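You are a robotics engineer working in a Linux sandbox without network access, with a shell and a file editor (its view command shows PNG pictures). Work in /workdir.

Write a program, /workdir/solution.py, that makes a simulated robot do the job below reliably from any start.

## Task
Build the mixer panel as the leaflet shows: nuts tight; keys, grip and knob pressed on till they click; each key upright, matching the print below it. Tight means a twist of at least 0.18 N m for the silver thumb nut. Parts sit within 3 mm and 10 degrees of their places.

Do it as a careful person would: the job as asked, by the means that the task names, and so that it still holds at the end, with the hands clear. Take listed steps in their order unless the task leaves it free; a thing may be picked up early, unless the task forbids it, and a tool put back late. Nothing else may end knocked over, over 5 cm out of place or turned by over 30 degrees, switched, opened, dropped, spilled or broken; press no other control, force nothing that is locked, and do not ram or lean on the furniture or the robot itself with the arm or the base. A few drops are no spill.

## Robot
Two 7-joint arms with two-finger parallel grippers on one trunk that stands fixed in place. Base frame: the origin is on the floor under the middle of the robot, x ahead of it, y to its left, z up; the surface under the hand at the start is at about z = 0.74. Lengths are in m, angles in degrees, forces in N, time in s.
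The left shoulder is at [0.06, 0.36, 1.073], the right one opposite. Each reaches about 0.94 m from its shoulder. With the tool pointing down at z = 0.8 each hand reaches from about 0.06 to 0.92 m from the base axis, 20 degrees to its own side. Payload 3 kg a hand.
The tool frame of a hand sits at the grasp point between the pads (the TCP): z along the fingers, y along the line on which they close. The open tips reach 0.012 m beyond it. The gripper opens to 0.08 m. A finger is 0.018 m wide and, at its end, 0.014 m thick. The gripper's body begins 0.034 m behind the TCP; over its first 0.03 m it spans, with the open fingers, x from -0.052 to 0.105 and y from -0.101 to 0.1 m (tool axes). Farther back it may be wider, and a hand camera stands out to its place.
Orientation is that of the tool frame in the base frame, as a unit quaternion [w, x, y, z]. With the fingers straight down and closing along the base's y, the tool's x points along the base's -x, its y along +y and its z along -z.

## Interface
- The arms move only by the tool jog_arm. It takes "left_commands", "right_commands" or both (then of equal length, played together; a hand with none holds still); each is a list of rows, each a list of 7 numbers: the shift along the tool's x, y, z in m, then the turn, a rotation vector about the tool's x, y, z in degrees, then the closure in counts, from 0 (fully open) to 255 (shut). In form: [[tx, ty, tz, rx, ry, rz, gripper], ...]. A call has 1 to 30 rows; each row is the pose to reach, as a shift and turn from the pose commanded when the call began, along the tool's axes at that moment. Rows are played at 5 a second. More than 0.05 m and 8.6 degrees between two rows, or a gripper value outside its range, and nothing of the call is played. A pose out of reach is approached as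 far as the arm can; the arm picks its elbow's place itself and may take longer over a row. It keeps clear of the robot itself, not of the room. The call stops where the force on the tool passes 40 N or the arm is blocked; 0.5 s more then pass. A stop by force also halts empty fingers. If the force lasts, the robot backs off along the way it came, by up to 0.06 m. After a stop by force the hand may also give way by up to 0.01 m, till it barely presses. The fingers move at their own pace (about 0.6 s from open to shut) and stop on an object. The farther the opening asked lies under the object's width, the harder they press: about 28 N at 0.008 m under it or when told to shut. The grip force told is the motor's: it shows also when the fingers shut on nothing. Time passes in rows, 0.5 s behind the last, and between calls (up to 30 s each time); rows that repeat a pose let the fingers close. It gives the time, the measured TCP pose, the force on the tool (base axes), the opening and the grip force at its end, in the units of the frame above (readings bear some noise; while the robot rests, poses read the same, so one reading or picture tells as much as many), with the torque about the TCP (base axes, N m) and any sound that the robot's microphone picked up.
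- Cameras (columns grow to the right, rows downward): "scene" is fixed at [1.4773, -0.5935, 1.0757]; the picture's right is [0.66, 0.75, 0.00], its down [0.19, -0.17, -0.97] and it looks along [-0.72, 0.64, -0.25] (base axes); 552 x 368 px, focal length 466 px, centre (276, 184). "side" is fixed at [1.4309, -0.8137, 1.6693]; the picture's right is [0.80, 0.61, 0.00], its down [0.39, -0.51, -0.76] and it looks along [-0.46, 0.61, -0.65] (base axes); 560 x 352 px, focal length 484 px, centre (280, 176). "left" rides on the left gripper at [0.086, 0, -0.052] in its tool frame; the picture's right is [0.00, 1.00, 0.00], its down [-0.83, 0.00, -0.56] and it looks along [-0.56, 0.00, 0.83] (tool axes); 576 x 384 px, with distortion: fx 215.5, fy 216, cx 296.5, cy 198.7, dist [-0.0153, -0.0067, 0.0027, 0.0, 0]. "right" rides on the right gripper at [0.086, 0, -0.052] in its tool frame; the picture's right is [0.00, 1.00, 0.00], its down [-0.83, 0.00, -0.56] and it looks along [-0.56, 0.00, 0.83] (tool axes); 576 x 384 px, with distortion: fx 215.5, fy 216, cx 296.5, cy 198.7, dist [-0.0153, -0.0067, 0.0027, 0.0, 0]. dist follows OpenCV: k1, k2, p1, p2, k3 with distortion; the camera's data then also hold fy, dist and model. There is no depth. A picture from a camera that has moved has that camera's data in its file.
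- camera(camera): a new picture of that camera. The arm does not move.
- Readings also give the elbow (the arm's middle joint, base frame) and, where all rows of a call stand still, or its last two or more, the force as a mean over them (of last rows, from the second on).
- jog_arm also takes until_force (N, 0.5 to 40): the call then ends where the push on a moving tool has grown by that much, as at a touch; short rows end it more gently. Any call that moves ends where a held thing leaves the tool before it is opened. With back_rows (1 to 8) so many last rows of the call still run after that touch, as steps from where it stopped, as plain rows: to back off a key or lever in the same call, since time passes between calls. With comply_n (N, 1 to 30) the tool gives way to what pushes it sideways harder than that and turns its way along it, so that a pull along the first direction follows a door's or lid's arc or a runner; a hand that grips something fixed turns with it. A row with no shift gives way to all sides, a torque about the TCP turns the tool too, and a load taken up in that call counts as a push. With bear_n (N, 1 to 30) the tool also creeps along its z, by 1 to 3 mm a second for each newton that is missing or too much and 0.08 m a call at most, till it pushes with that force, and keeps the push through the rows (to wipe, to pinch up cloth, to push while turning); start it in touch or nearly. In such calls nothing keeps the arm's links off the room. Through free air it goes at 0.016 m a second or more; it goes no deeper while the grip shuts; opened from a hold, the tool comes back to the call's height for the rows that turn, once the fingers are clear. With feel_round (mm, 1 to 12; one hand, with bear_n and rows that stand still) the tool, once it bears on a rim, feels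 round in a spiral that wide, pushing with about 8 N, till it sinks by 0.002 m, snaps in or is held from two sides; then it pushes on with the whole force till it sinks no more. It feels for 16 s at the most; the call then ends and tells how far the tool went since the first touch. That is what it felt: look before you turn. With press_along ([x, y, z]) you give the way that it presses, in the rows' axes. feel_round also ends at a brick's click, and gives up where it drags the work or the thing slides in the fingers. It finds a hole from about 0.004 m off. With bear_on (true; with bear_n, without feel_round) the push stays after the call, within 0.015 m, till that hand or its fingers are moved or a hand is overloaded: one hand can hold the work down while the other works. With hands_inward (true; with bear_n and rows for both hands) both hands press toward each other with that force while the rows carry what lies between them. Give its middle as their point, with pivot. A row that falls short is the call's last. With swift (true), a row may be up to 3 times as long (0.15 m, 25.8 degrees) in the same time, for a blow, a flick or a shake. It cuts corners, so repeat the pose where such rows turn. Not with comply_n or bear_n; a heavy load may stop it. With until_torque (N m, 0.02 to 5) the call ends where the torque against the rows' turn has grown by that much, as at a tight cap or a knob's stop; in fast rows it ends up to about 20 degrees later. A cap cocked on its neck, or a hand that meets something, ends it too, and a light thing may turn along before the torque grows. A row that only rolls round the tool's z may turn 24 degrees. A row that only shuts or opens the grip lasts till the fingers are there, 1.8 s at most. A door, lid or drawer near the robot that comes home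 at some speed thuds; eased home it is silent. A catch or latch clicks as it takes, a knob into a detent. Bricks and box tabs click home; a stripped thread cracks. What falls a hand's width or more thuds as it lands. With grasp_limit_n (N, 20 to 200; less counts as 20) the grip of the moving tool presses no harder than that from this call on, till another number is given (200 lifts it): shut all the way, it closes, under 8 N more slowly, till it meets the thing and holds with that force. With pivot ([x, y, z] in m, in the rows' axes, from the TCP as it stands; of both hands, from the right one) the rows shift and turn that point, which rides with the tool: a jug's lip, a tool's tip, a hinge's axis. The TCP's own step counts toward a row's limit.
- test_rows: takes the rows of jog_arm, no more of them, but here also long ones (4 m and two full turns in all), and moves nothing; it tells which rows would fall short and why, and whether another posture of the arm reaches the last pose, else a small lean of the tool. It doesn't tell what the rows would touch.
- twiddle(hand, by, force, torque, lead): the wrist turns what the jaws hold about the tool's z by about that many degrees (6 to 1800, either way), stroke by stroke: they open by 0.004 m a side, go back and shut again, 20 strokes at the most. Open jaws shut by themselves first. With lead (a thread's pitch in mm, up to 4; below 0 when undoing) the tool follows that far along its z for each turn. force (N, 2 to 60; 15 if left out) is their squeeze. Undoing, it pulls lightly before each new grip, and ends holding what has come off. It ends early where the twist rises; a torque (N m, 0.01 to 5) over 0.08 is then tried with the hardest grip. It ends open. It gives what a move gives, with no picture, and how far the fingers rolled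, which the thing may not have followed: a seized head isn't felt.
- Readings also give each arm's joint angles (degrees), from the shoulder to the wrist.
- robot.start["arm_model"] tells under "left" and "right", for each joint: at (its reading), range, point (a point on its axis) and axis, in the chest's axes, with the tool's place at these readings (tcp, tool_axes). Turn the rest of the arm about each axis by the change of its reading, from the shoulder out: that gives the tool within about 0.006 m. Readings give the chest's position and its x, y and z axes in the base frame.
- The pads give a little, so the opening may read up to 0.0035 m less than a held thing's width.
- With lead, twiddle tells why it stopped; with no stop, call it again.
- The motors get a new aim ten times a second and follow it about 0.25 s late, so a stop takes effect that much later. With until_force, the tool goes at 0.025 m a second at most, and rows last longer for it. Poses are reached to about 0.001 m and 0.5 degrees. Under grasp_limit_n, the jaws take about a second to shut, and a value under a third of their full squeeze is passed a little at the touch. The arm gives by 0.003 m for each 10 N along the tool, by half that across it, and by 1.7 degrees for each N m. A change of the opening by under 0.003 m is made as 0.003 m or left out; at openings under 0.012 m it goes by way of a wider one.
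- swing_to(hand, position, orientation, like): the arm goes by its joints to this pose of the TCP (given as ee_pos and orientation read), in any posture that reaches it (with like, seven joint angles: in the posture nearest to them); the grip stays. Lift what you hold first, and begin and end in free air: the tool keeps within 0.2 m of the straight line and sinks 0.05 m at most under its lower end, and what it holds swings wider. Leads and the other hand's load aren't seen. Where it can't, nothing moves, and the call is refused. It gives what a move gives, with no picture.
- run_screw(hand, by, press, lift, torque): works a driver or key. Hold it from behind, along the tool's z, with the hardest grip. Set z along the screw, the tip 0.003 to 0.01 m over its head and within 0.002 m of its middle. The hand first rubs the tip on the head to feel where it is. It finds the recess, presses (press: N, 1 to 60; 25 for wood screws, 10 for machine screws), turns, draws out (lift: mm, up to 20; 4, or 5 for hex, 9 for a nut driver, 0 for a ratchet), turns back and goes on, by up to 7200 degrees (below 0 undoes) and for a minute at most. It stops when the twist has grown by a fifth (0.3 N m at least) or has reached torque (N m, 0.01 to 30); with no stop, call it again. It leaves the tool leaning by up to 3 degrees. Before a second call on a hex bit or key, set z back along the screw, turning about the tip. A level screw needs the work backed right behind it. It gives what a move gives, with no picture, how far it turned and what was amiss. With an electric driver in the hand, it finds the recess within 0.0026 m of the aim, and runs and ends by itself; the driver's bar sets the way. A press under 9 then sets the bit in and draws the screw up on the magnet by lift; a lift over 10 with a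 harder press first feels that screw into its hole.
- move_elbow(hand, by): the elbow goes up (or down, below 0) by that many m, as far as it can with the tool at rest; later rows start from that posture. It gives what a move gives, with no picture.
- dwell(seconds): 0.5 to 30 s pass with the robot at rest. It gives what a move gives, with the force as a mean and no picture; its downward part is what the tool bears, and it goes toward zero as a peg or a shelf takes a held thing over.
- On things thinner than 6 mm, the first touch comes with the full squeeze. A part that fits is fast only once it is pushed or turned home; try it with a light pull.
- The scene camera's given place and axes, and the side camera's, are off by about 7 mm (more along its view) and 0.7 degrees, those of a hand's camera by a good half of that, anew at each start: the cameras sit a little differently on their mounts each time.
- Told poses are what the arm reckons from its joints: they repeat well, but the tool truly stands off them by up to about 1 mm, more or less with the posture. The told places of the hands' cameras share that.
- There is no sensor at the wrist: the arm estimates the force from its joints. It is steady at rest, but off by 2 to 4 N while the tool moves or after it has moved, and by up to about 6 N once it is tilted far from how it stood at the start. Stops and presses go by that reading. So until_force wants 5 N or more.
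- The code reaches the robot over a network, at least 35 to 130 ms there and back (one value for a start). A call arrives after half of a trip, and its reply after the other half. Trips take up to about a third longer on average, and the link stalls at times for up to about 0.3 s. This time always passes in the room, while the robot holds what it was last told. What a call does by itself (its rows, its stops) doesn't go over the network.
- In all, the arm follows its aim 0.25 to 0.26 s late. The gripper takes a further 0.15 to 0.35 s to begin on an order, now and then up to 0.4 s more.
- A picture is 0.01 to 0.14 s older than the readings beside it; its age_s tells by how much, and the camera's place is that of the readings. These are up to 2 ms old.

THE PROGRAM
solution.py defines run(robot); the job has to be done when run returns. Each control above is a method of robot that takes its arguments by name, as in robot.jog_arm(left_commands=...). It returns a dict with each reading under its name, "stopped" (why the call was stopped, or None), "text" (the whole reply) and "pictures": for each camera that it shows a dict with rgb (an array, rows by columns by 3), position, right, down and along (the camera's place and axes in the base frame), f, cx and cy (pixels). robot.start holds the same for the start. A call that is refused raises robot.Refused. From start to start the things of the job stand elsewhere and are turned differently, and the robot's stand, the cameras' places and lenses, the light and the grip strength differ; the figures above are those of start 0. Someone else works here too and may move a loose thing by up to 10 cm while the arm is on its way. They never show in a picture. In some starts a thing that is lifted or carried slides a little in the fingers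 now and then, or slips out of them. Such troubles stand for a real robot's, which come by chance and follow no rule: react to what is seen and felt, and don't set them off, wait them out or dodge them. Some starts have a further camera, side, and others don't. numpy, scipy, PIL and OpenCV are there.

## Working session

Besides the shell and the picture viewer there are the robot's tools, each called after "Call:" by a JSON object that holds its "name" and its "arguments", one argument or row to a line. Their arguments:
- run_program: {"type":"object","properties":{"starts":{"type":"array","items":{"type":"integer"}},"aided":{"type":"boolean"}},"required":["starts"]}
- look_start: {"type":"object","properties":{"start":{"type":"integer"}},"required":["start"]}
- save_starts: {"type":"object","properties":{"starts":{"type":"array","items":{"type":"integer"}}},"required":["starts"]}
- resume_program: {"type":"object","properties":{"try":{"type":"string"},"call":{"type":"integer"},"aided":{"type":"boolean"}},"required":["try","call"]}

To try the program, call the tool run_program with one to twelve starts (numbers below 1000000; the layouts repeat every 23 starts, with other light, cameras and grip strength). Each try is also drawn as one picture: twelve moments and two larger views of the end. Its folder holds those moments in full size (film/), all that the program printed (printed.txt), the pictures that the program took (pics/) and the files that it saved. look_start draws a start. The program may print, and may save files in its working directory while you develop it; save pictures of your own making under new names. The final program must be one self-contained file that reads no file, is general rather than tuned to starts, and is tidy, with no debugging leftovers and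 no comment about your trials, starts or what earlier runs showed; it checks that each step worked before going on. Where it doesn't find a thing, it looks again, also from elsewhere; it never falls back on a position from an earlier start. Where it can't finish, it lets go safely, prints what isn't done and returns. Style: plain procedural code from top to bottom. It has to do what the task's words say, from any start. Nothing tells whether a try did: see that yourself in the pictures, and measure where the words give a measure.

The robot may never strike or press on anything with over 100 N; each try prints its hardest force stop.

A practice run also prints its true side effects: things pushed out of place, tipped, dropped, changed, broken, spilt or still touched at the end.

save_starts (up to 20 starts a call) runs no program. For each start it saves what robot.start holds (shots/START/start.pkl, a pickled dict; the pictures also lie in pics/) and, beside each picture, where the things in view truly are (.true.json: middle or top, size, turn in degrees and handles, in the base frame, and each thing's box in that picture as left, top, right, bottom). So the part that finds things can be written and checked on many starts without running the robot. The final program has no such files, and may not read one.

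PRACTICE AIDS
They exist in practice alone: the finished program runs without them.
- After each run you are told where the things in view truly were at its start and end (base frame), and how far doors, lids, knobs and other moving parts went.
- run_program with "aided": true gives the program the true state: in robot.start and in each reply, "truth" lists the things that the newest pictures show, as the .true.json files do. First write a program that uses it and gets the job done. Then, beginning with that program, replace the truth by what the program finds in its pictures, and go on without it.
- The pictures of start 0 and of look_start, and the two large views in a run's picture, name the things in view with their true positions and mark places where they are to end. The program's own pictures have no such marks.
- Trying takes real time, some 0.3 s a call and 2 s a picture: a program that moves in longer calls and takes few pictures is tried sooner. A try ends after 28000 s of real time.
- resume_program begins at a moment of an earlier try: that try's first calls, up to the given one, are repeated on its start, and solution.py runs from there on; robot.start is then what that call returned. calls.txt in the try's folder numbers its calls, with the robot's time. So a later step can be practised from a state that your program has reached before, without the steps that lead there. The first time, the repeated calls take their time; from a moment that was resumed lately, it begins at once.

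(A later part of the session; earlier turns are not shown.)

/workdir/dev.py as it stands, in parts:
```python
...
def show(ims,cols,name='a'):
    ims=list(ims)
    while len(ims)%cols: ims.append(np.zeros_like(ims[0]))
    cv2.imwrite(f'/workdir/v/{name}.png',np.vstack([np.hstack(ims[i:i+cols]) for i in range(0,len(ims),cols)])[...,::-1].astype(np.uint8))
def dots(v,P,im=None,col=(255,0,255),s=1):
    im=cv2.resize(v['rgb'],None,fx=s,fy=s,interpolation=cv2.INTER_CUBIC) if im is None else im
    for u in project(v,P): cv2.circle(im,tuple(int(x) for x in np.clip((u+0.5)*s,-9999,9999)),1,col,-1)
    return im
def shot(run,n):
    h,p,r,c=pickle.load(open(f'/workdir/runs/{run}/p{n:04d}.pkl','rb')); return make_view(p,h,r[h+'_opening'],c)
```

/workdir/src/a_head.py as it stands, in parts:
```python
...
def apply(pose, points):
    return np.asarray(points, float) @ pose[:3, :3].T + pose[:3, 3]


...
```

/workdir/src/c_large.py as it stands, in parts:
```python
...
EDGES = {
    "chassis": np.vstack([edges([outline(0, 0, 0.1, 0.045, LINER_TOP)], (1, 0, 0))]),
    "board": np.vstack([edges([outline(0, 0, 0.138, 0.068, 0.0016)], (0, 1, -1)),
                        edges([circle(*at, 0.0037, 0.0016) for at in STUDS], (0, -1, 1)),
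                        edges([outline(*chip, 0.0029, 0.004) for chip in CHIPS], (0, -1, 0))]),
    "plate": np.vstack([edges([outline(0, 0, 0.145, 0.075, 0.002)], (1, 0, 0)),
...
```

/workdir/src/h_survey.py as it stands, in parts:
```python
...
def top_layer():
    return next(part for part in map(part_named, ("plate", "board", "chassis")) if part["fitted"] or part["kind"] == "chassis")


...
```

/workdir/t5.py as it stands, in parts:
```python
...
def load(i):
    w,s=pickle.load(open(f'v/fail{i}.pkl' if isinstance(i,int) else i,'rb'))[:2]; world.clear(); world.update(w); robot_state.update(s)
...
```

```bash
cd /workdir; cat src/l_fit.py src/m_small.py src/n_run.py src/z_dev.py; cat t5.py dev.py
```

```text
# ---------------------------------------------------------------- fitting the board and the plate

SEAT_HEIGHT = {"chassis": 0.0, "board": 0.0183, "plate": 0.0274}
HOVER_HEIGHT = {"board": 0.052, "plate": 0.072}


def measure_in_hand(view, part):
    """Enter how a flat part sits between the fingers."""
    best = None
    for sag in (0, -0.06, 0.06):
        guess = nudged(view["tool"], [0, 0, 0, 0, sag, 0]) @ part["in_hand"]
        pose, share, _ = fit_edges([view], EDGES[part["kind"]], guess, (16, 12, 8, 5, 3, 2, 1.5), range(6))
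        if best is None or share > best[1]:
            best = (pose, share)
    if best[1] < 0.4:
        raise Trouble(f"the {part['name']} does not sit right in the hand")
    part["in_hand"] = inverse(view["tool"]) @ best[0]
    robot_state[part["held"]]["load"] = apply(part["in_hand"], shape_points(part["kind"]))


def fit_flat(name):
    """Lower the board or the plate over the studs."""
    part, height = part_named(name), SEAT_HEIGHT[name]
    bring_chassis()
    if not part["exact"]:
        inspect(part)
    plan = plan_flat(part, seat(0, 0, height))
    hand, hover = plan["hand"], HOVER_HEIGHT[name] - height
    inspect_panel([hand], plan["target"] @ plan["hold"])
    if gap(seat(0, 0, height), plan["target"])[0] > 0.01:
        raise Moved("the panel is not where it was")
    take(part, plan)
    travel(hand, raised(seat(0, 0, height) @ plan["hold"], hover + 0.008))
    measure_in_hand(look(hand), part)
    tool = seat(0, 0, height) @ inverse(part["in_hand"])
    slide(hand, raised(tool, hover))
    settle(hand, raised(tool, hover))
    lower(hand, tool, 0.002)
    for width in (3, 5):
        if tcp(hand)[2, 3] - tool[2, 3] > 0.003 and is_held(part):
            bear_down(hand, 10, width)
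    check_held(part)
    if tcp(hand)[2, 3] - tool[2, 3] > 0.003:
        raise Moved(f"the {name} does not go down over the studs")
    let_go(part)
    part.update(fitted=True, pose=seat(0, 0, height))
    try:
        inspect_panel([hand])
    except Moved:
        part.update(fitted=False, exact=False)
        raise


# ---------------------------------------------------------------- fitting the small parts

# Above the table: the top of the peg that a part goes on, and the part's underside when it is home.
PEG_TOP = {**dict.fromkeys(KEYS, 0.0375), "nut": STUD_TOP, "knob": 0.0425, "grip": 0.0645}
HOME = {**dict.fromkeys(KEYS, 0.028), "nut": 0.029, "knob": 0.028, "grip": 0.051}
NUT_TORQUE, THREAD_PITCH = 0.25, 1.0


def next_part(kind):
    """The loose part of this kind that lies nearest to the panel, seen from close by."""
    def nearest():
        for part in sorted(loose_parts(), key=lambda part: np.linalg.norm(place_of(part) - panel()[:3, 3])):
            likely = part["kind"] == kind or (part["kind"], kind) == ("nut", "white")
            if likely and confirm(part) and part["kind"] == kind:
                return part
        return None
    part = nearest()
    if part is None:
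        search()
        part = nearest()
    for view in closer_looks(world.get("lost at", panel()[:3, 3])) if part is None else ():
        list_small([view], anew=False)
        part = nearest()
        if part is not None:
            break
    if part is None:
        raise Trouble(f"no {kind} part is in sight")
    return part


def stand_up(part, zone, prices, then):
    """Put a part that lies on its side on its foot, or else lay it where that can be done."""
    def can_be_stood_up(pose):
        place = middle_of(part["kind"], pose)
        return plan_carry(part, pose, [resting(part["kind"], *place[:2], yaw, roll) for yaw in range(0, 360, 30) for roll in leans])
    leans = (10, -10)
    return set_aside(part, zone, prices, then, leans) or set_aside(part, zone, prices, None, leans) \
        or set_aside(part, zone, prices, can_be_stood_up)


def clear_common_ground(part, zone):
    """Move other parts off the best place for passing one over. Tells whether there were any."""
    spots = common_ground()
    if not len(spots):
        return False
    merits = np.minimum(distances(spots, zone).min(1) - 0.025, np.minimum(*(cell_values(work_margin(hand), spots) for hand in HANDS)))
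    place = boxes_of([box_row(flat_pose(*spots[np.argmax(merits)][:2], 0), (0, 0, 0.025, 0.025, 0.02), 0)])
    others = [other for other in in_the_way(place) if other is not part]
    return any(not confirm(other) or set_aside(other, boxes_of(zone, place), prices_near(place_of(other))) for other in others)


def plan_small(part, target):
    """A plan to carry a small part to its place; it is stood up, turned or passed over first where it has to be."""
    kind, zone = part["kind"], boxes_of([footprint_row("chassis", panel(), 0.012)])
    for _ in range(7):
        putting = workable(part, ways_to_hold(kind, target, True), "target", twins(kind, target))
        if not putting:
            nearby = boxes_of([box_row(target, (0, 0, 0.07, 0.07, 0), 0)])
            if not in_the_way(nearby):
                break
            clear_out(nearby, zone)
            continue
        upright, place = is_upright(part["pose"]), place_of(part)
        plan = best_way(part, putting, "source", twins(kind, part["pose"])) if upright else None
        if plan is not None and plan["cost"] < putting[0]["cost"] + 4:
            return plan
        first, last = min(HANDS, key=lambda hand: stretch(hand, place)), putting[0]["hand"]

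        def then(pose):
            after = best_way(part, putting, "source", twins(kind, flat_pose(*pose[:2, 3], yaw_of(pose))))
            return after is not None and (plan is None or after["cost"] < plan["cost"] - 1)
        if upright and set_aside(part, zone, prices_near(place, (first, last)), then):
            continue
        if plan is not None:
            return plan
        if not (upright and first != last and clear_common_ground(part, zone)
                or (set_aside(part, zone, prices_near(place, (first,))) if upright else stand_up(part, zone, prices_near(place, (first,)), then))
                or make_room_round(part, zone)):
            break
    raise NoWay(f"no hand can bring the {part['name']} to its place")


def bring_over(part, place):
    """Take a small part and hold it right over its peg. Gives the tool's pose for when the part is home."""
    kind = part["kind"]
    plan = plan_small(part, seat(*place, HOME[kind]))
    hand, relative, hover = plan["hand"], inverse(panel()) @ plan["target"], PEG_TOP[kind] - HOME[kind] + 0.006
    if kind == "nut":
        inspect_panel([hand], plan["target"] @ plan["hold"])
    take(part, plan)
    travel(hand, raised(panel() @ relative @ plan["hold"], hover))
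    if kind != "nut":
        measure_panel(look(hand))
    tool = panel() @ relative @ inverse(part["in_hand"])
    if gap(tcp(hand), raised(tool, hover))[0] > 0.005:
        travel(hand, raised(tool, hover))
    slide(hand, raised(tool, hover))
    settle(hand, raised(tool, hover))
    check_held(part)
    return tool


def press_on(kind):
    """Put a key, the knob or the grip on its peg and press it till it clicks."""
    bring_chassis()
    part = next_part(kind)
    tool = bring_over(part, PLACES[part["name"]])
    hand = part["held"]
    above = lower(hand, tool, 0.004)
    check_held(part)
    home = clicked(robot_state["reply"]) or bear_down(hand, 28, 3 if above > 0.005 else None)
    if not home:
        raise Trouble(f"the {part['name']} does not click")
    let_go(part)
    part.update(fitted=True, pose=tool @ part["in_hand"])


def put_nut_on(stud):
    """Slip a nut over a stud, down to the thread."""
    nut = next_part("nut")
    tool = bring_over(nut, stud)
    hand = nut["held"]
    if lower(hand, tool, 0.0) > 0.0095 and is_held(nut):
        bear_down(hand, 8, 3)
    check_held(nut)
    above = tcp(hand)[2, 3] - tool[2, 3]
    if above > 0.0095:
        raise Trouble("the nut does not go over its stud")
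    let_go(nut)
    nut.update(fitted=True, pose=seat(*stud, HOME["nut"] + above))


def screw_on(stud):
    """Put a nut on a stud and turn it tight."""
    bring_chassis()
    if nut_on(stud) is None:
        put_nut_on(stud)
    nut, opening = nut_on(stud), 2 * NUT_RADIUS + 0.012
    boxes, choices = obstacles(nut), []
    for hand, yaw in itertools.product(HANDS, range(0, 360, 20)):
        tools = [tool_pose(apply(nut["pose"], [0, 0, 0.019]), yaw + swing) for swing in range(-120, 121, 30)]
        if posture(hand, tools[4]):
            room = min(clearance(hand, raised(tool, -0.006), opening, boxes) for tool in tools if posture(hand, raised(tool, -0.006)))
            choices.append((posture(hand, tools[4])["strain"] + effort(hand, tools[4]) / 3 - 1000 * min(room, 0.002), hand, tools[4]))
    if not choices:
        raise NoWay("no hand can turn the nut")
    _, hand, tool = min(choices, key=lambda choice: choice[0])
    travel(hand, raised(tool, 0.025), opening)
    if slide(hand, tool, 0.005, until_force=14)["stopped"]:
        raise Moved("something is in the way at the nut")
    settle(hand, tool)
    for _ in range(8):
        reply = note(robot_state["robot"].twiddle(hand=hand, by=1080, force=15, torque=NUT_TORQUE, lead=THREAD_PITCH))
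        if reply["stopped"] or tcp(hand)[2, 3] < TABLE + HOME["nut"] + 0.016:
            break
    nut["pose"] = raised(nut["pose"], tcp(hand)[2, 3] - tool[2, 3])
    robot_state[hand]["aim"] = tcp(hand)
    slide(hand, raised(tcp(hand), 0.04), 0.012, opening)
    if "torque" not in str(reply["stopped"]):
        nut.update(fitted="nothing" not in str(reply["stopped"]), exact=False)
        raise Moved("the nut does not come tight")
    nut["tight"] = True


# ---------------------------------------------------------------- getting over trouble

def free_hand(hand):
    """Put back what the hand still holds, and lift it clear."""
    arm = robot_state[hand]
    arm["aim"] = tcp(hand)
    part = next((part for part in world["parts"] if part.get("held") == hand), None)
    if part is not None and is_held(part):
        if arm["aim"][2, 3] < TABLE + 0.09:
            slide(hand, raised(arm["aim"], 0.03), 0.005)
        try:
            put_down(part, part["pose"])
        except Trouble:
            if is_held(part):
                raise
    if part is not None:
        part.update(held=None, exact=False)
        world["lost at"] = tcp(hand)[:3, 3]
        arm["load"] = None
    if arm["aim"][2, 3] < TABLE + 0.07:
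        slide(hand, raised(arm["aim"], 0.04), 0.01)


def attempt(step, *arguments):
    """Do a step; after trouble, free the hands, look where things are and try again."""
    world["fixture margin"] = 0.005
    for failures in range(1, 8):
        try:
            if world.pop("outdated", False):
                search()
            return step(*arguments)
        except Trouble as trouble:
            print(trouble)
            world["outdated"] = isinstance(trouble, Moved) or failures % 2 == 0
            if isinstance(trouble, NoWay):
                world.update({"fixture margin": max(-0.005, world["fixture margin"] - 0.005), "margins": {}})
            for hand in HANDS:
                free_hand(hand)
    raise Trouble("giving up")


# ---------------------------------------------------------------- the job

def place_chassis():
    chassis = part_named("chassis")
    inspect(chassis)
    if not world.get("front known"):
        find_front(chassis)
    bring_chassis()


def run(robot):
    steps = [("calibrating the cameras", survey), ("placing the chassis", place_chassis)]
    steps += [(f"fitting the {name}", fit_flat, name) for name in ("board", "plate")]
    steps += [(f"tightening nut {number}", screw_on, stud) for number, stud in enumerate(STUDS, 1)]
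    steps += [(f"pressing on a {kind} part", press_on, kind) for kind in COUNTS if kind != "nut" for _ in range(COUNTS[kind])]
    connect(robot)
    try:
        while steps:
            attempt(*steps[0][1:])
            steps.pop(0)
    except (Trouble, robot.Refused) as trouble:
        print(f"{trouble}. Not done: {', '.join(step[0] for step in steps)}.")
    for hand in HANDS:
        try:
            free_hand(hand)
            travel(hand, resting_pose(hand), make_room=False)
        except (Trouble, robot.Refused) as trouble:
            print(trouble)


import pickle, time, traceback, sys
LOG = open('log.txt', 'w')
def log(*a):
    print(f"[{len(CALLS)} {robot_state.get('readings', {}).get('clock', 0):.0f}s]", *a, file=LOG, flush=True)
CALLS = []
def mm(v): return np.round(np.asarray(v) * 1000, 1).tolist()
def brief(p): return f"{mm(p[:3, 3])} y{yaw_of(p):.1f} t{tilt_of(p):.1f}"
class Spy:
    def __init__(self, robot): self.r = robot; self.start = robot.start; self.Refused = robot.Refused
    def __getattr__(self, name):
        def call(**k):
            r = getattr(self.r, name)(**k); CALLS.append(name)
            h = k.get('hand') or k.get('camera') or ('left' if 'left_commands' in k else 'right')
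            st = [f.name for f in traceback.extract_stack()[-7:-1]]
            o = {a: b for a, b in k.items() if 'commands' not in a and a not in ('hand', 'camera')}
            if name == 'camera':
                arm = robot_state.get(h, {})
                pickle.dump((h, r['pictures'][h], dict(robot_state['readings'], text=''), arm.get('correction')), open(f'p{len(CALLS):04d}.pkl', 'wb'))
                log('camera', h, '/'.join(st[-4:]))
            elif h + '_ee_pos' in r:
                log(name, h, len(k.get(h + '_commands', [])), '/'.join(st[-4:-1]), o or '', mm(r[h + '_ee_pos']), 'F', r[h + '_wrist_force'], 'o', r[h + '_opening'], r[h + '_grip_force'], 'STOP ' + r['stopped'] if r['stopped'] else '',
                    {a: b for a, b in r.items() if not a.startswith(('left', 'right', 'chest')) and a not in ('text', 'pictures', 'truth', 'clock', 'stopped')} or '')
                if o or name != 'jog_arm' or r['stopped']: print('      ', ' | '.join(l for l in r['text'].splitlines() if not l.startswith(('left_', 'right_', 'chest', 'clock'))), file=LOG, flush=True)
            else: log(name, r.get('text'))
            return r
        return call
def checkpoint(name):
    pickle.dump((world, {k: v for k, v in robot_state.items() if k != 'robot'}, len(CALLS)), open(f'cp_{name}.pkl', 'wb'))
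def restore(robot, path):
    w, s, n = pickle.load(open(path, 'rb')); world.clear(); world.update(w); robot_state.clear(); robot_state.update(s); robot_state['robot'] = robot; CALLS[:] = [''] * n; note(robot.start)
def dump():
    for p in world['parts']: log('  ', p['kind'], p['name'], mm(place_of(p)), round(yaw_of(p['pose']), 1), p.get('exact'), p['fitted'])
def traced(name, show=lambda *a, **k: ''):
    f = globals()[name]
    def g(*a, **k):
        t0 = time.time(); r = f(*a, **k)
        log('>>', name, show(r, *a), f'{time.time() - t0:.1f}s'); return r
    g.__name__ = name; globals()[name] = g
traced('plan_strokes', lambda r, *a: [(int(m), len(p) - 1, brief(p[-1])) for m, s, p in r])
traced('measure_large', lambda r, v, p: (p['name'], brief(p['pose'])))
traced('measure_small', lambda r, v, p: (p['name'], brief(p['pose'])))
traced('measure_panel', lambda r, v: brief(panel()))
traced('measure_in_hand', lambda r, v, p: mm(p['in_hand'][:3, 3]))
traced('lower', lambda r, *a: mm(r))
traced('take', lambda r, p, plan: (p['name'], plan['hand'], round(tilt_of(p['pose'] @ plan['hold'])), round(plan['cost'], 1), mm(difference(inverse(plan['hold']), p['in_hand']))))
traced('put_down', lambda r, p, t: (p['name'], brief(p['pose'])))
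traced('search', lambda r: ' '.join(sorted(p['kind'] for p in loose_parts())))
_bring_over = bring_over
def bring_over(part, place):
    tool = _bring_over(part, place)
    if part['kind'] not in ('nut', 'white'):
        v = robot_state[part['held']]['view']; pose, ov = fit_outline(v, part['kind'], v['tool'] @ part['in_hand'], np.c_[np.eye(3) * .003, np.zeros((3, 3))])
        log('in hand', part['name'], round(ov, 2), np.diff(project(v, [middle_of(part['kind'], q) for q in (v['tool'] @ part['in_hand'], pose)]), axis=0).round(1).tolist())
    return tool
_attempt, _print = attempt, print
def print(*a, **k):
    if 'file' not in k: log('TROUBLE', *a, '/'.join(f.name for f in traceback.extract_tb(sys.exc_info()[2])))
    _print(*a, **k)
STEP = [0]
def attempt(step, *a):
    STEP[0] += 1
    if STEP[0] <= world.get('step', 0): return
    _attempt(step, *a); world['step'] = STEP[0]; log('DONE', step.__name__, a); checkpoint(str(STEP[0]))
_run, _connect = run, connect
RESUME = None
def connect(robot):
    restore(robot, RESUME) if RESUME else _connect(robot)
def run(robot):
    try: _run(Spy(robot))
    except Exception: log(traceback.format_exc()); _print(traceback.format_exc()[-300:])
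    checkpoint('end'); _print('steps', world.get('step'), 'calls', len(CALLS))
from dev import *
import sys
def why(hand,pose,op,boxes):
    a=posture(hand,pose)
    if a is None: return (-1,'reach')
    g={'fing':apply(pose,fingers_at(op)),'palm':apply(pose,PALM)}; F=boxes_of(fixture_rows())
    r=[(min(least_distance(v,boxes),v[:,2].min()-TABLE),k+('F' if least_distance(v,F)<=least_distance(v,boxes) else '')) for k,v in g.items()]+[(least_distance(a['limbs'],boxes,LIMB_RADIUS),'limb')]
    return min(r)
def load(i):
    w,s=pickle.load(open(f'v/fail{i}.pkl' if isinstance(i,int) else i,'rb'))[:2]; world.clear(); world.update(w); robot_state.update(s)
def explain(i,name):
    load(i)
    p=min((p for p in loose_parts() if p['name']==name or p['kind']==name),key=lambda p:np.linalg.norm(place_of(p)-panel()[:3,3]))
    print(i,name,place_of(p).round(3),'leaflet local',apply(inverse(world['fixtures'][0][1]),place_of(p)).round(3))
    B=obstacles(p)
    place=PLACES.get(p['name']) or STUDS[sum(q['fitted'] for q in small_parts())]
    for h in HANDS:
        S=sorted(((min(why(h,raised(q@H,u),w_+.011,B) for u in (0,.02,.05)),round(tilt_of(q@H)),round(yaw_of(q@H))) for H,w_,c in holds(p['kind'],p['pose']) for q in twins(p['kind'],p['pose'])),reverse=True)
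        T=sorted(((min(why(h,raised(q@H,u),w_+.006,B) for u in (0,.02,.05)),round(tilt_of(q@H)),round(yaw_of(q@H))) for H,w_,c in holds(p['kind'],panel()) for q in twins(p['kind'],seat(*place,HOME[p['kind']])) if tilt_of(q@H)<24 and c<3),reverse=True)
        f=lambda S:[(round(a*1e3),b,c,d) for (a,b),c,d in S[:4]]
        print('  ',h,f(S),f(T))
if __name__=='__main__':
  for a in sys.argv[1:]: i,n=a.split(':'); explain(int(i) if i.isdigit() else i,n)
import pickle,json,glob,os,time
for _f in sorted(glob.glob('/workdir/src/[a-y]_*.py')): exec(compile(open(_f).read(),_f,'exec'))
STARTS=(1,2,3,5,8,12,14,16,20,23)
def truth(i):
    th={}
    for f in glob.glob(f'/workdir/shots/{i%23}/pics/*.true.json'):
        for t in json.load(open(f))['things']: th[(t['name'],tuple(t['centre']))]=t
    return list(th.values())
def survey_views(i):
    world.clear(); world['parts']=[]
    return [make_view(p,h,0.08,None) for h,r,p in pickle.load(open(f'/workdir/runs/008_start{i}/survey.pkl','rb'))]
def show(ims,cols,name='a'):
    ims=list(ims)
    while len(ims)%cols: ims.append(np.zeros_like(ims[0]))
    cv2.imwrite(f'/workdir/v/{name}.png',np.vstack([np.hstack(ims[i:i+cols]) for i in range(0,len(ims),cols)])[...,::-1].astype(np.uint8))
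def dots(v,P,im=None,col=(255,0,255),s=1):
    im=cv2.resize(v['rgb'],None,fx=s,fy=s,interpolation=cv2.INTER_CUBIC) if im is None else im
    for u in project(v,P): cv2.circle(im,tuple(int(x) for x in np.clip((u+0.5)*s,-9999,9999)),1,col,-1)
    return im
def shot(run,n):
    h,p,r,c=pickle.load(open(f'/workdir/runs/{run}/p{n:04d}.pkl','rb')); return make_view(p,h,r[h+'_opening'],c)
```

```bash
cd /workdir; cat > t9.py <<'E'
from t5 import *
def pic(run,n,cp,name=None):
    load(f'runs/{run}/cp_{cp}.pkl'); v=shot(run,n); return v
if __name__=='__main__':
  ims=[]
  for run,n,cp in (('017_start7',328,12),('017_start9',521,14),('017_start9',152,1),('017_start9',188,2),('017_start7',291,10),('017_start9',432,11)):
    v=pic(run,n,cp); L=top_layer(); ims.append(dots(v,apply(L['pose'],EDGES[L['kind']][:,:3])))
  show(ims,3)
E
python3 t9.py; cat src/e_room.py src/g_robot.py
```

```text
# ---------------------------------------------------------------- what stands in the room

def box_row(pose, block, margin, lean=0.0):
    """A box: x, y, cosine and sine of its yaw, half length, half width, top, the margin to keep, its front's lean."""
    along = heading(yaw_of(pose))
    return [*apply(pose, [*block[:2], 0])[:2], along[0], along[1], block[2], block[3], pose[2, 3] + block[4], margin, lean]


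def bounds_row(points, top, margin):
    (x, y), (length, width), yaw = cv2.minAreaRect(np.asarray(points, np.float32)[:, :2] * 1000)
    return [x / 1000, y / 1000, *heading(yaw)[:2], length / 2000, width / 2000, top, margin, 0.0]


def boxes_of(*lists):
    return np.array([row for rows in lists for row in rows]).reshape(-1, 9)


def fixture_rows():
    return [box_row(pose, (0, 0, *FIXTURES[colour][:3]), world.get("fixture margin", 0.005), FIXTURES[colour][3])
            for colour, pose in world.get("fixtures", [])]


def part_rows(part):
    if part["kind"] in BLOCKS:
        return [box_row(part["pose"], block, 0.001) for block in BLOCKS[part["kind"]]]
    if part["exact"]:
        points = apply(part["pose"], np.vstack(PIECES[part["kind"]]))
        return [bounds_row(points, points[:, 2].max(), 0.001)]
    half = 0.022 if part["kind"] == "grip" else 0.013
    return [box_row(flat_pose(*middle_of(part["kind"], part["pose"])[:2], 0), (0, 0, half, half, 0.02), 0.003)]


def obstacles(*ignored):
    """The boxes that stand for the fixtures and for all parts but these and those in a hand."""
    return boxes_of(fixture_rows(), *(part_rows(part) for part in world["parts"]
                                      if not part.get("held") and not any(part is other for other in ignored)))


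def distances(points, boxes):
    """From each point to each box, less that box's margin."""
    x, y = points[:, :1] - boxes[:, 0], points[:, 1:2] - boxes[:, 1]
    ahead, setback = x * boxes[:, 2] + y * boxes[:, 3], boxes[:, 8] * (np.minimum(points[:, 2:3], boxes[:, 6]) - TABLE)
    beyond = np.stack([np.maximum((ahead + setback - boxes[:, 4]) / np.hypot(1, boxes[:, 8]), -ahead - boxes[:, 4]),
                       np.abs(y * boxes[:, 2] - x * boxes[:, 3]) - boxes[:, 5], points[:, 2:3] - boxes[:, 6]])
    return np.sqrt((beyond.clip(0) ** 2).sum(0)) + beyond.max(0).clip(None, 0) - boxes[:, 7]


def least_distance(points, boxes, radii=0.0):
    """The least distance between balls and boxes, 0.05 at the most."""
    middle = (points.min(0) + points.max(0)) / 2
    reach = np.linalg.norm(points - middle, axis=1).max() + np.max(radii) + 0.05
    boxes = boxes[(distances(middle[None], boxes)[0] < reach) & (boxes[:, 6] > (points[:, 2] - radii).min() - 0.05)]
    return min(0.05, float((distances(points, boxes).min(1) - radii).min())) if len(boxes) else 0.05


def cell_values(cells, points):
    """Values of a map at these places."""
    rows = np.clip(((points[..., 0] - MAP_X[0, 0]) / CELL).round().astype(int), 0, cells.shape[0] - 1)
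    columns = np.clip(((points[..., 1] - MAP_Y[0, 0]) / CELL).round().astype(int), 0, cells.shape[1] - 1)
    return cells[rows, columns]


def hidden_by(view, boxes, grow=2, floor=TABLE):
    """The pixels that these boxes cover, from a level up."""
    mask = np.zeros(view["rgb"].shape[:2], bool)
    for x, y, cos, sin, half_x, half_y, top, _, lean in boxes[boxes[:, 6] > floor]:
        frame = flat_pose(x, y, np.degrees(np.arctan2(sin, cos)))
        mask |= silhouette(view, apply(frame, solid(half_x, half_y, top - TABLE, lean, floor - TABLE)), grow)
    return mask


def patches(view, kind, allowed):
    """Patches of a kind's colour and about its size: for each its place, its size against the kind's, its brightness."""
    mask = cv2.morphologyEx((likeness(view, kind) > 0.5).astype(np.uint8), cv2.MORPH_CLOSE, np.ones((3, 3)))
    count, labels, stats, centres = cv2.connectedComponentsWithStats(mask * allowed)
    found = []
    for label in np.flatnonzero((stats[:, 4] > 12) & (stats[:, 4] < 6000) & (np.arange(count) > 0)):
        place = on_plane(view, centres[label], TABLE + 0.012)[0]
        if np.linalg.norm(place - view["camera"][:3, 3]) > 0.75 or cell_values(world["inland"], place) < 0.01:
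            continue
        usual = cv2.contourArea(cv2.convexHull(project(view, apply(resting(kind, *place[:2], 0), np.vstack(PIECES[kind])))
                                               .astype(np.float32)))
        inside = labels == label
        size = stats[label, 4] / (usual + 1)
        cut_off = (mask > 0) & ~inside & ndimage.binary_dilation(inside, np.ones((3, 3)))
        if 0.22 < size < 2.6 and cut_off.sum() < 0.9 * np.sqrt(stats[label, 4]):
            found.append((place, size, float(view["tint"][inside, 2].mean())))
    return found


def spot_small(views, boxes):
    """The small parts outside these boxes, as pairs of a kind and a place, the surest first.

    The white key passes for a nut until it is seen from close by.
    """
    allowed = [(view["free"] > 0) & ~hidden_by(view, boxes, 1) for view in views]
    found = []
    for kind in ("red", "green", "yellow", "knob", "grip", "nut"):
        groups = []
        for view, mask in zip(views, allowed):
            for place, size, light in patches(view, kind, mask):
                if light < -0.35 if kind == "grip" else light > 0.05 or kind != "nut":
                    weight = min(size, 1.0) ** 2 / np.linalg.norm(place - view["camera"][:3, 3]) ** 2
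                    group = next((g for g in groups if np.linalg.norm(g[0] / g[1] - place) < 0.022), None)
                    if group is None:
                        groups.append([weight * place, weight])
                    else:
                        group[:] = group[0] + weight * place, group[1] + weight
            if kind not in ("grip", "nut"):
                mask &= ~ndimage.binary_dilation(likeness(view, kind) > 0.7, iterations=2)
        for total, weight in sorted(groups, key=lambda g: -g[1]):
            if all(np.linalg.norm(total / weight - place) > 0.018 for _, place in found):
                found.append((kind, total / weight))
    return found


# ---------------------------------------------------------------- moving and looking

WIDE_OPEN = 0.08


def note(reply):
    robot_state["readings"].update({name: value for name, value in reply.items() if name != "pictures"})
    robot_state["reply"] = reply
    return reply


def reading(hand, name):
    return np.array(robot_state["readings"][f"{hand}_{name}"], float)


def tcp(hand):
    w, x, y, z = reading(hand, "orientation")
    return pose_of(reading(hand, "ee_pos"), Rotation.from_quat([x, y, z, w]).as_matrix())


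def connect(robot):
    robot_state.clear()
    world.clear()
    world["parts"] = []
    robot_state.update(robot=robot, readings={})
    note(robot.start)
    for hand in HANDS:
        robot_state[hand] = {"aim": tcp(hand), "jaws": WIDE_OPEN, "correction": None, "mounts": [], "load": None}


def play(hand, poses, jaws=None, **options):
    """Lead the tool through poses that lie a row apart. Gives the last reply."""
    arm = robot_state[hand]
    arm["jaws"] = arm["jaws"] if jaws is None else jaws
    closure = int(round(255 * (1 - np.clip(arm["jaws"] / WIDE_OPEN, 0, 1))))
    for first in range(0, len(poses), 30):
        steps = [difference(arm["aim"], pose) for pose in poses[first:first + 30]]
        rows = [[*map(float, step[:3]), *map(float, np.degrees(step[3:])), closure] for step in steps]
        reply = note(robot_state["robot"].jog_arm(**{f"{hand}_commands": rows}, **options))
        arm["aim"] = poses[first:first + 30][-1]
        distance, angle = gap(arm["aim"], tcp(hand))
        if reply["stopped"] or "bear_n" in options or distance > 0.008 or angle > 4:
            arm["aim"] = tcp(hand)
            break
    return reply


def line(start, goal, step=0.02):
    """Poses along a short straight way."""
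    distance, angle = gap(start, goal)
    count = int(max(distance / step, angle / 6)) + 1
    return [nudged(start, difference(start, goal) * k / count) for k in range(1, count + 1)]


def slide(hand, goal, step=0.02, jaws=None, **options):
    return play(hand, line(robot_state[hand]["aim"], goal, step) + [goal], jaws, **options)


def set_jaws(hand, opening):
    """Open or shut the jaws. Gives the opening that they reach."""
    play(hand, [robot_state[hand]["aim"]] * 3, opening)
    return float(reading(hand, "opening"))


def settle(hand, goal):
    """Take out what the tool stands off a pose that it was sent to."""
    arm = robot_state[hand]
    for _ in range(2):
        distance, angle = gap(tcp(hand), goal)
        if distance < 0.0005 and angle < 0.4 or distance > 0.01:
            break
        slide(hand, arm["aim"] @ inverse(tcp(hand)) @ goal)
    arm["aim"] = goal


def raise_elbow(hand):
    """Bring the elbow back up where it has drifted to the side."""
    arm = posture(hand, tcp(hand))
    if arm is not None and np.linalg.norm(arm["elbow"] - reading(hand, "elbow")) > 0.07:
        try:
            note(robot_state["robot"].move_elbow(hand=hand, by=float(max(0.01, arm["elbow"][2] - reading(hand, "elbow")[2]))))
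        except robot_state["robot"].Refused:
            pass


def resting_pose(hand):
    return tool_pose([0.5, 0.5 * SIDE[hand], 1.1], 15 * SIDE[hand])


def travel(hand, goal, jaws=None, make_room=True):
    """Bring the tool to a pose by a clear way; the other arm steps aside first."""
    other = HANDS[1 - HANDS.index(hand)]
    if make_room and gap(robot_state[other]["aim"], resting_pose(other))[0] > 0.02:
        travel(other, resting_pose(other), make_room=False)
    arm = robot_state[hand]
    for _ in range(3):
        opening = max(float(reading(hand, "opening")), arm["jaws"] if jaws is None else jaws)
        poses = route(hand, arm["aim"], goal, opening, obstacles(), arm["load"])
        if poses is None:
            raise NoWay(f"the {hand} hand finds no clear way")
        reply = play(hand, poses or [goal], jaws)
        if reply["stopped"] and (arm["load"] is not None or "force" in reply["stopped"]):
            raise Trouble(f"the {hand} hand was stopped on its way: {reply['stopped']}")
        if gap(tcp(hand), goal)[0] < 0.008 and gap(tcp(hand), goal)[1] < 4:
            raise_elbow(hand)
            return
        raise_elbow(hand)
    raise Trouble(f"the {hand} hand does not get to its place")


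def look(hand):
    """A view of this hand's camera."""
    arm = robot_state[hand]
    picture = robot_state["robot"].camera(camera=hand)["pictures"][hand]
    arm["mounts"].append(difference(NOMINAL_MOUNT, inverse(tcp(hand)) @ told_camera(picture)))
    arm["view"] = view_of(hand, picture, float(reading(hand, "opening")))
    return arm["view"]


def view_of(hand, picture, opening=WIDE_OPEN):
    arm = robot_state[hand]
    return make_view(picture, hand, opening, arm["correction"], nudged(NOMINAL_MOUNT, np.median(arm["mounts"], 0)))


def look_from(hand, pose, jaws=WIDE_OPEN):
    travel(hand, pose, jaws)
    return look(hand)


def in_picture(hand, tool, points):
    """The share of points that the camera would see above the fingers."""
    camera = tool @ NOMINAL_MOUNT
    column, row = project(robot_state[hand]["view"], points, camera).T
    ahead = (points - camera[:3, 3]) @ camera[:3, 2] > 0.02
    return float(np.mean(ahead & (column > 15) & (column < 560) & (row > 10) & (row < 250)))


def vantage_points(hand, target, distances):
    """Tool poses from which the camera sees a place, each with the slant of that sight and the arm's strain."""
    boxes, poses = obstacles(), []
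    for yaw, ahead, pitch, distance in itertools.product(range(0, 360, 20), (6, 22, 38), (-18, 0, 18, 35), distances):
        ray = np.sin(np.radians(ahead - pitch)) * heading(yaw) - np.cos(np.radians(ahead - pitch)) * UP
        tool = tool_pose(np.zeros(3), yaw, pitch)
        tool[:3, 3] = target - distance * ray - tool[:3, :3] @ CAMERA_PLACE
        if clearance(hand, tool, WIDE_OPEN, boxes) > 0.012:
            poses.append((tool, abs(ahead - pitch), posture(hand, tool)["strain"] + abs(pitch) / 60))
    return poses


def effort(hand, tool, start=None):
    """How far the hand has to go and turn."""
    start = robot_state[hand]["aim"] if start is None else start
    return gap(start, tool)[0] / 0.2 + abs(unwound(hand, tool) - unwound(hand, start)) / 45 \
        + np.linalg.norm(start[:3, 2] - tool[:3, 2])Traceback (most recent call last):
  File "/workdir/t9.py", line 7, in <module>
    v=pic(run,n,cp); L=top_layer(); ims.append(dots(v,apply(L['pose'],EDGES[L['kind']][:,:3])))
  File "/workdir/t9.py", line 3, in pic
    load(f'runs/{run}/cp_{cp}.pkl'); v=shot(run,n); return v
                                       ~~~~^^^^^^^
  File "/workdir/dev.py", line 21, in shot
    h,p,r,c=pickle.load(open(f'/workdir/runs/{run}/p{n:04d}.pkl','rb')); return make_view(p,h,r[h+'_opening'],c)
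                        ~~~~^^^^^^^^^^^^^^^^^^^^^^^^^^^^^^^^^^^^^^^^^^
FileNotFoundError: [Errno 2] No such file or directory: '/workdir/runs/017_start9/p0432.pkl'
```

View /workdir/v/a.png

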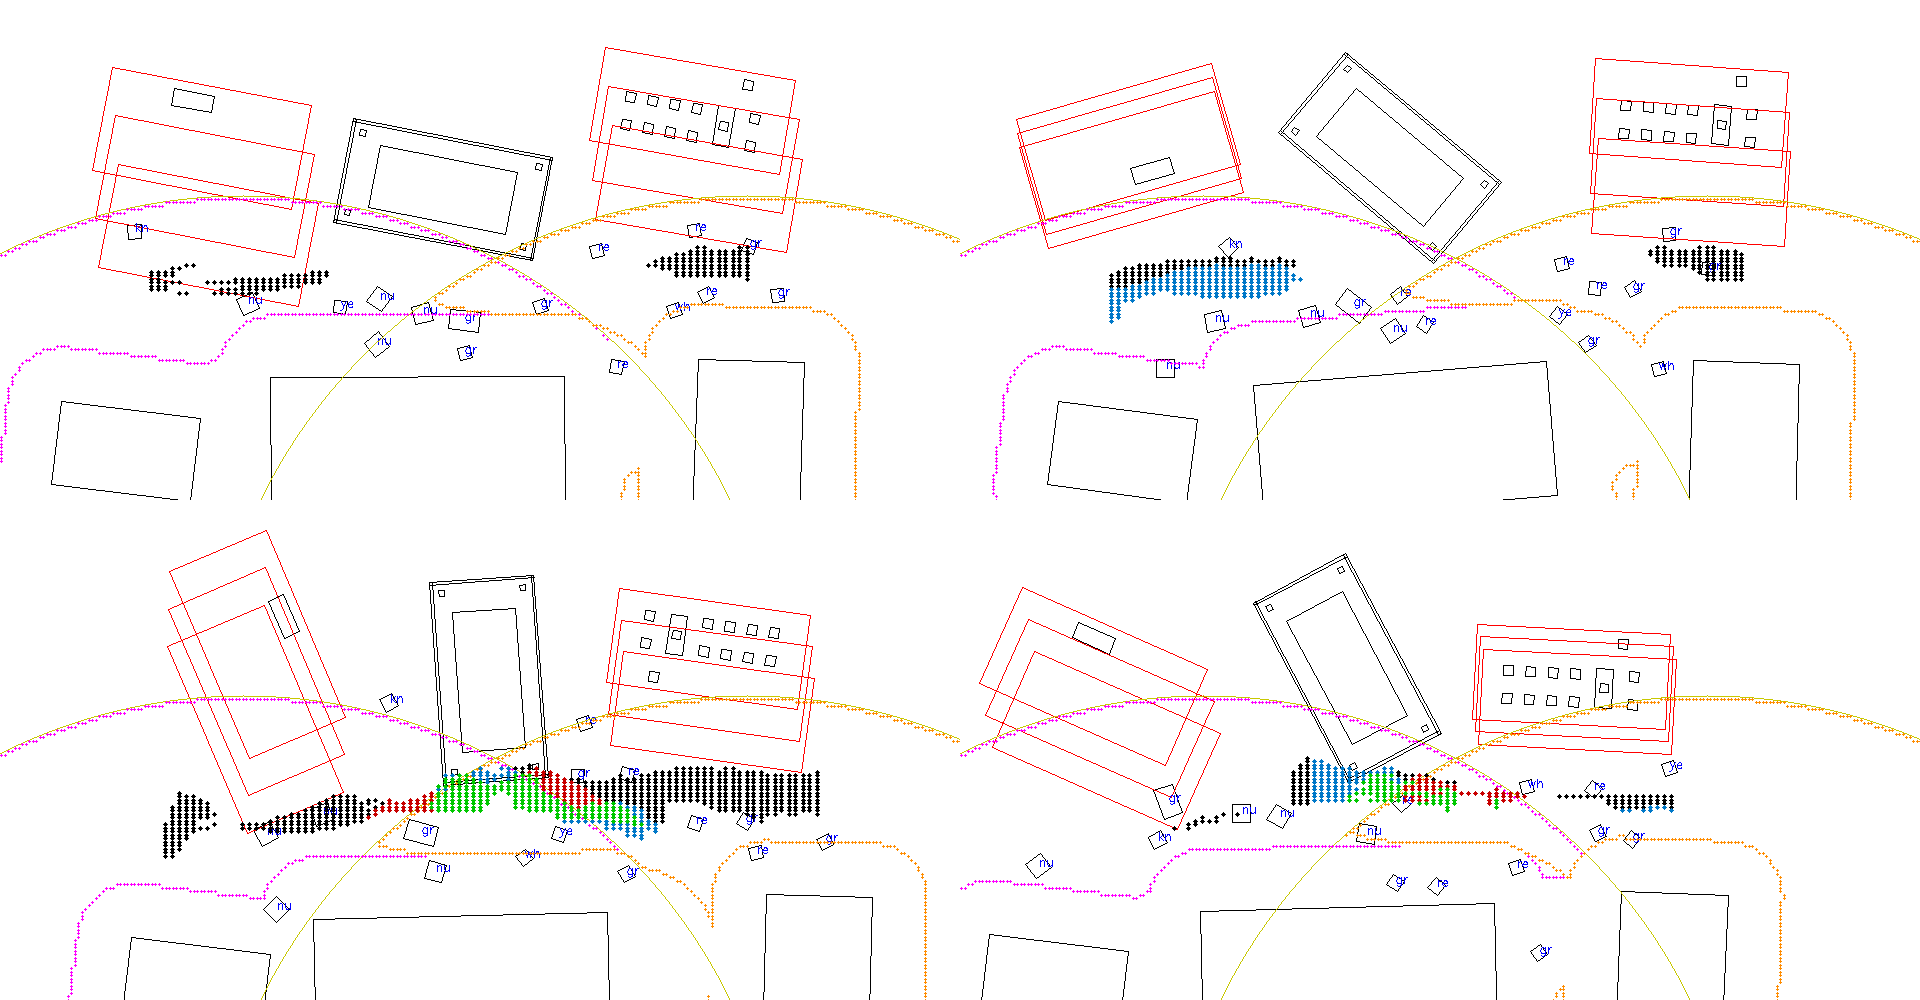

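```bash
cd /workdir; grep -n "measure_panel\|TROUBLE\|DONE\|camera" runs/017_start9/log.txt | sed -n '60,140p' | cut -c1-150; sed -i "s/,('017_start7',291,10),('017_start9',432,11))/)/; s/show(ims,3)/show(ims,2)/" t9.py; python3 t9.py
```

```text
277:[197 413s] camera left g/search/overview/look
282:[200 428s] camera right fit_flat/inspect_panel/look_from/look
284:[200 428s] >> measure_panel [687.4, -3.7, 740.0] y-96.8 t0.0 0.8s
288:[203 436s] camera right take/inspect/look_from/look
299:[211 452s] camera right attempt/attempt/fit_flat/look
310:[219 464s] camera right fit_flat/inspect_panel/look_from/look
311:[219 464s] >> measure_panel [687.0, -4.8, 740.0] y-96.7 t0.0 0.0s
312:[219 464s] DONE fit_flat ('board',)
316:[222 474s] camera left fit_flat/inspect/look_from/look
319:[224 479s] camera left fit_flat/inspect_panel/look_from/look
320:[224 479s] >> measure_panel [686.9, -3.9, 740.0] y-96.5 t0.0 0.0s
322:[226 484s] camera left take/inspect/look_from/look
332:[233 500s] camera left attempt/attempt/fit_flat/look
343:[240 513s] camera left fit_flat/inspect_panel/look_from/look
344:[240 513s] >> measure_panel [686.6, -3.8, 740.0] y-96.6 t0.0 0.0s
345:[240 513s] DONE fit_flat ('plate',)
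348:[242 515s] camera left confirm/inspect/look_from/look
351:[244 521s] camera left bring_over/inspect_panel/look_from/look
352:[244 521s] >> measure_panel [686.9, -3.2, 740.0] y-96.6 t0.0 0.0s
354:[246 524s] camera left take/inspect/look_from/look
385:[267 705s] DONE screw_on ((-0.128, -0.058),)
390:[270 708s] camera left confirm/inspect/look_from/look
393:[272 714s] camera left bring_over/inspect_panel/look_from/look
394:[272 714s] >> measure_panel [686.2, -3.1, 740.0] y-96.5 t0.0 0.0s
396:[274 717s] camera left take/inspect/look_from/look
422:[290 891s] DONE screw_on ((-0.128, 0.058),)
427:[293 894s] camera left confirm/inspect/look_from/look
430:[295 900s] camera left bring_over/inspect_panel/look_from/look
431:[295 900s] >> measure_panel [686.0, -3.3, 740.0] y-96.3 t0.0 0.0s
433:[297 903s] camera left take/inspect/look_from/look
464:[318 1084s] DONE screw_on ((0.128, -0.058),)
467:[320 1090s] camera left confirm/inspect/look_from/look
470:[322 1094s] camera left take/inspect/look_from/look
490:[335 1120s] camera left bring_over/inspect_panel/look_from/look
491:[335 1120s] >> measure_panel [685.3, -3.5, 740.0] y-96.5 t0.0 0.0s
493:[337 1126s] camera left take/inspect/look_from/look
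525:[359 1327s] DONE screw_on ((0.128, 0.058),)
528:[361 1331s] camera right take/inspect/look_from/look
539:[369 1348s] camera right press_on/bring_over/bring_over/look
540:[369 1348s] >> measure_panel [685.2, -4.2, 740.0] y-96.8 t0.0 0.0s
550:[375 1357s] DONE press_on ('red',)
555:[378 1362s] camera right take/inspect/look_from/look
566:[386 1376s] camera right press_on/bring_over/bring_over/look
567:[386 1376s] >> measure_panel [685.1, -4.2, 740.0] y-96.8 t0.0 0.0s
578:[392 1387s] DONE press_on ('red',)
581:[394 1392s] camera right confirm/inspect/look_from/look
584:[396 1396s] camera right take/inspect/look_from/look
603:[408 1418s] camera right take/inspect/look_from/look
612:[414 1433s] camera right press_on/bring_over/bring_over/look
613:[414 1433s] >> measure_panel [685.0, -4.1, 740.0] y-96.8 t0.0 0.0s
625:[421 1445s] DONE press_on ('red',)
628:[423 1450s] camera right take/inspect/look_from/look
638:[430 1464s] camera right press_on/bring_over/bring_over/look
639:[430 1464s] >> measure_panel [685.1, -4.3, 740.0] y-96.8 t0.0 0.0s
651:[437 1476s] DONE press_on ('red',)
654:[439 1478s] camera right confirm/inspect/look_from/look
657:[441 1481s] camera right take/inspect/look_from/look
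675:[453 1502s] camera right take/inspect/look_from/look
686:[461 1518s] camera right press_on/bring_over/bring_over/look
687:[461 1518s] >> measure_panel [685.4, -4.2, 740.0] y-96.8 t0.0 0.0s
698:[467 1529s] DONE press_on ('green',)
701:[469 1532s] camera right confirm/inspect/look_from/look
704:[471 1535s] camera right take/inspect/look_from/look
722:[483 1560s] camera right take/inspect/look_from/look
733:[491 1574s] camera right press_on/bring_over/bring_over/look
734:[491 1574s] >> measure_panel [684.8, -4.6, 740.0] y-96.8 t0.0 0.0s
746:[498 1586s] DONE press_on ('green',)
749:[500 1590s] camera right confirm/inspect/look_from/look
752:[502 1592s] camera right take/inspect/look_from/look
770:[514 1614s] camera right take/inspect/look_from/look
780:[521 1626s] camera right press_on/bring_over/bring_over/look
781:[521 1626s] TROUBLE the panel is not where it was attempt/press_on/bring_over/bring_over/g/measure_panel
792:[529 1643s] camera right g/search/overview/look
794:[531 1646s] camera right g/search/overview/look
797:[534 1652s] camera left g/search/overview/look
799:[536 1654s] camera left g/search/overview/look
804:[539 1664s] camera right confirm/inspect/look_from/look
807:[541 1668s] camera right take/inspect/look_from/look
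818:[549 1682s] camera right press_on/bring_over/bring_over/look
819:[549 1682s] TROUBLE the panel is not where it was attempt/press_on/bring_over/bring_over/g/measure_panel
830:[557 1699s] camera right g/search/overview/look
```

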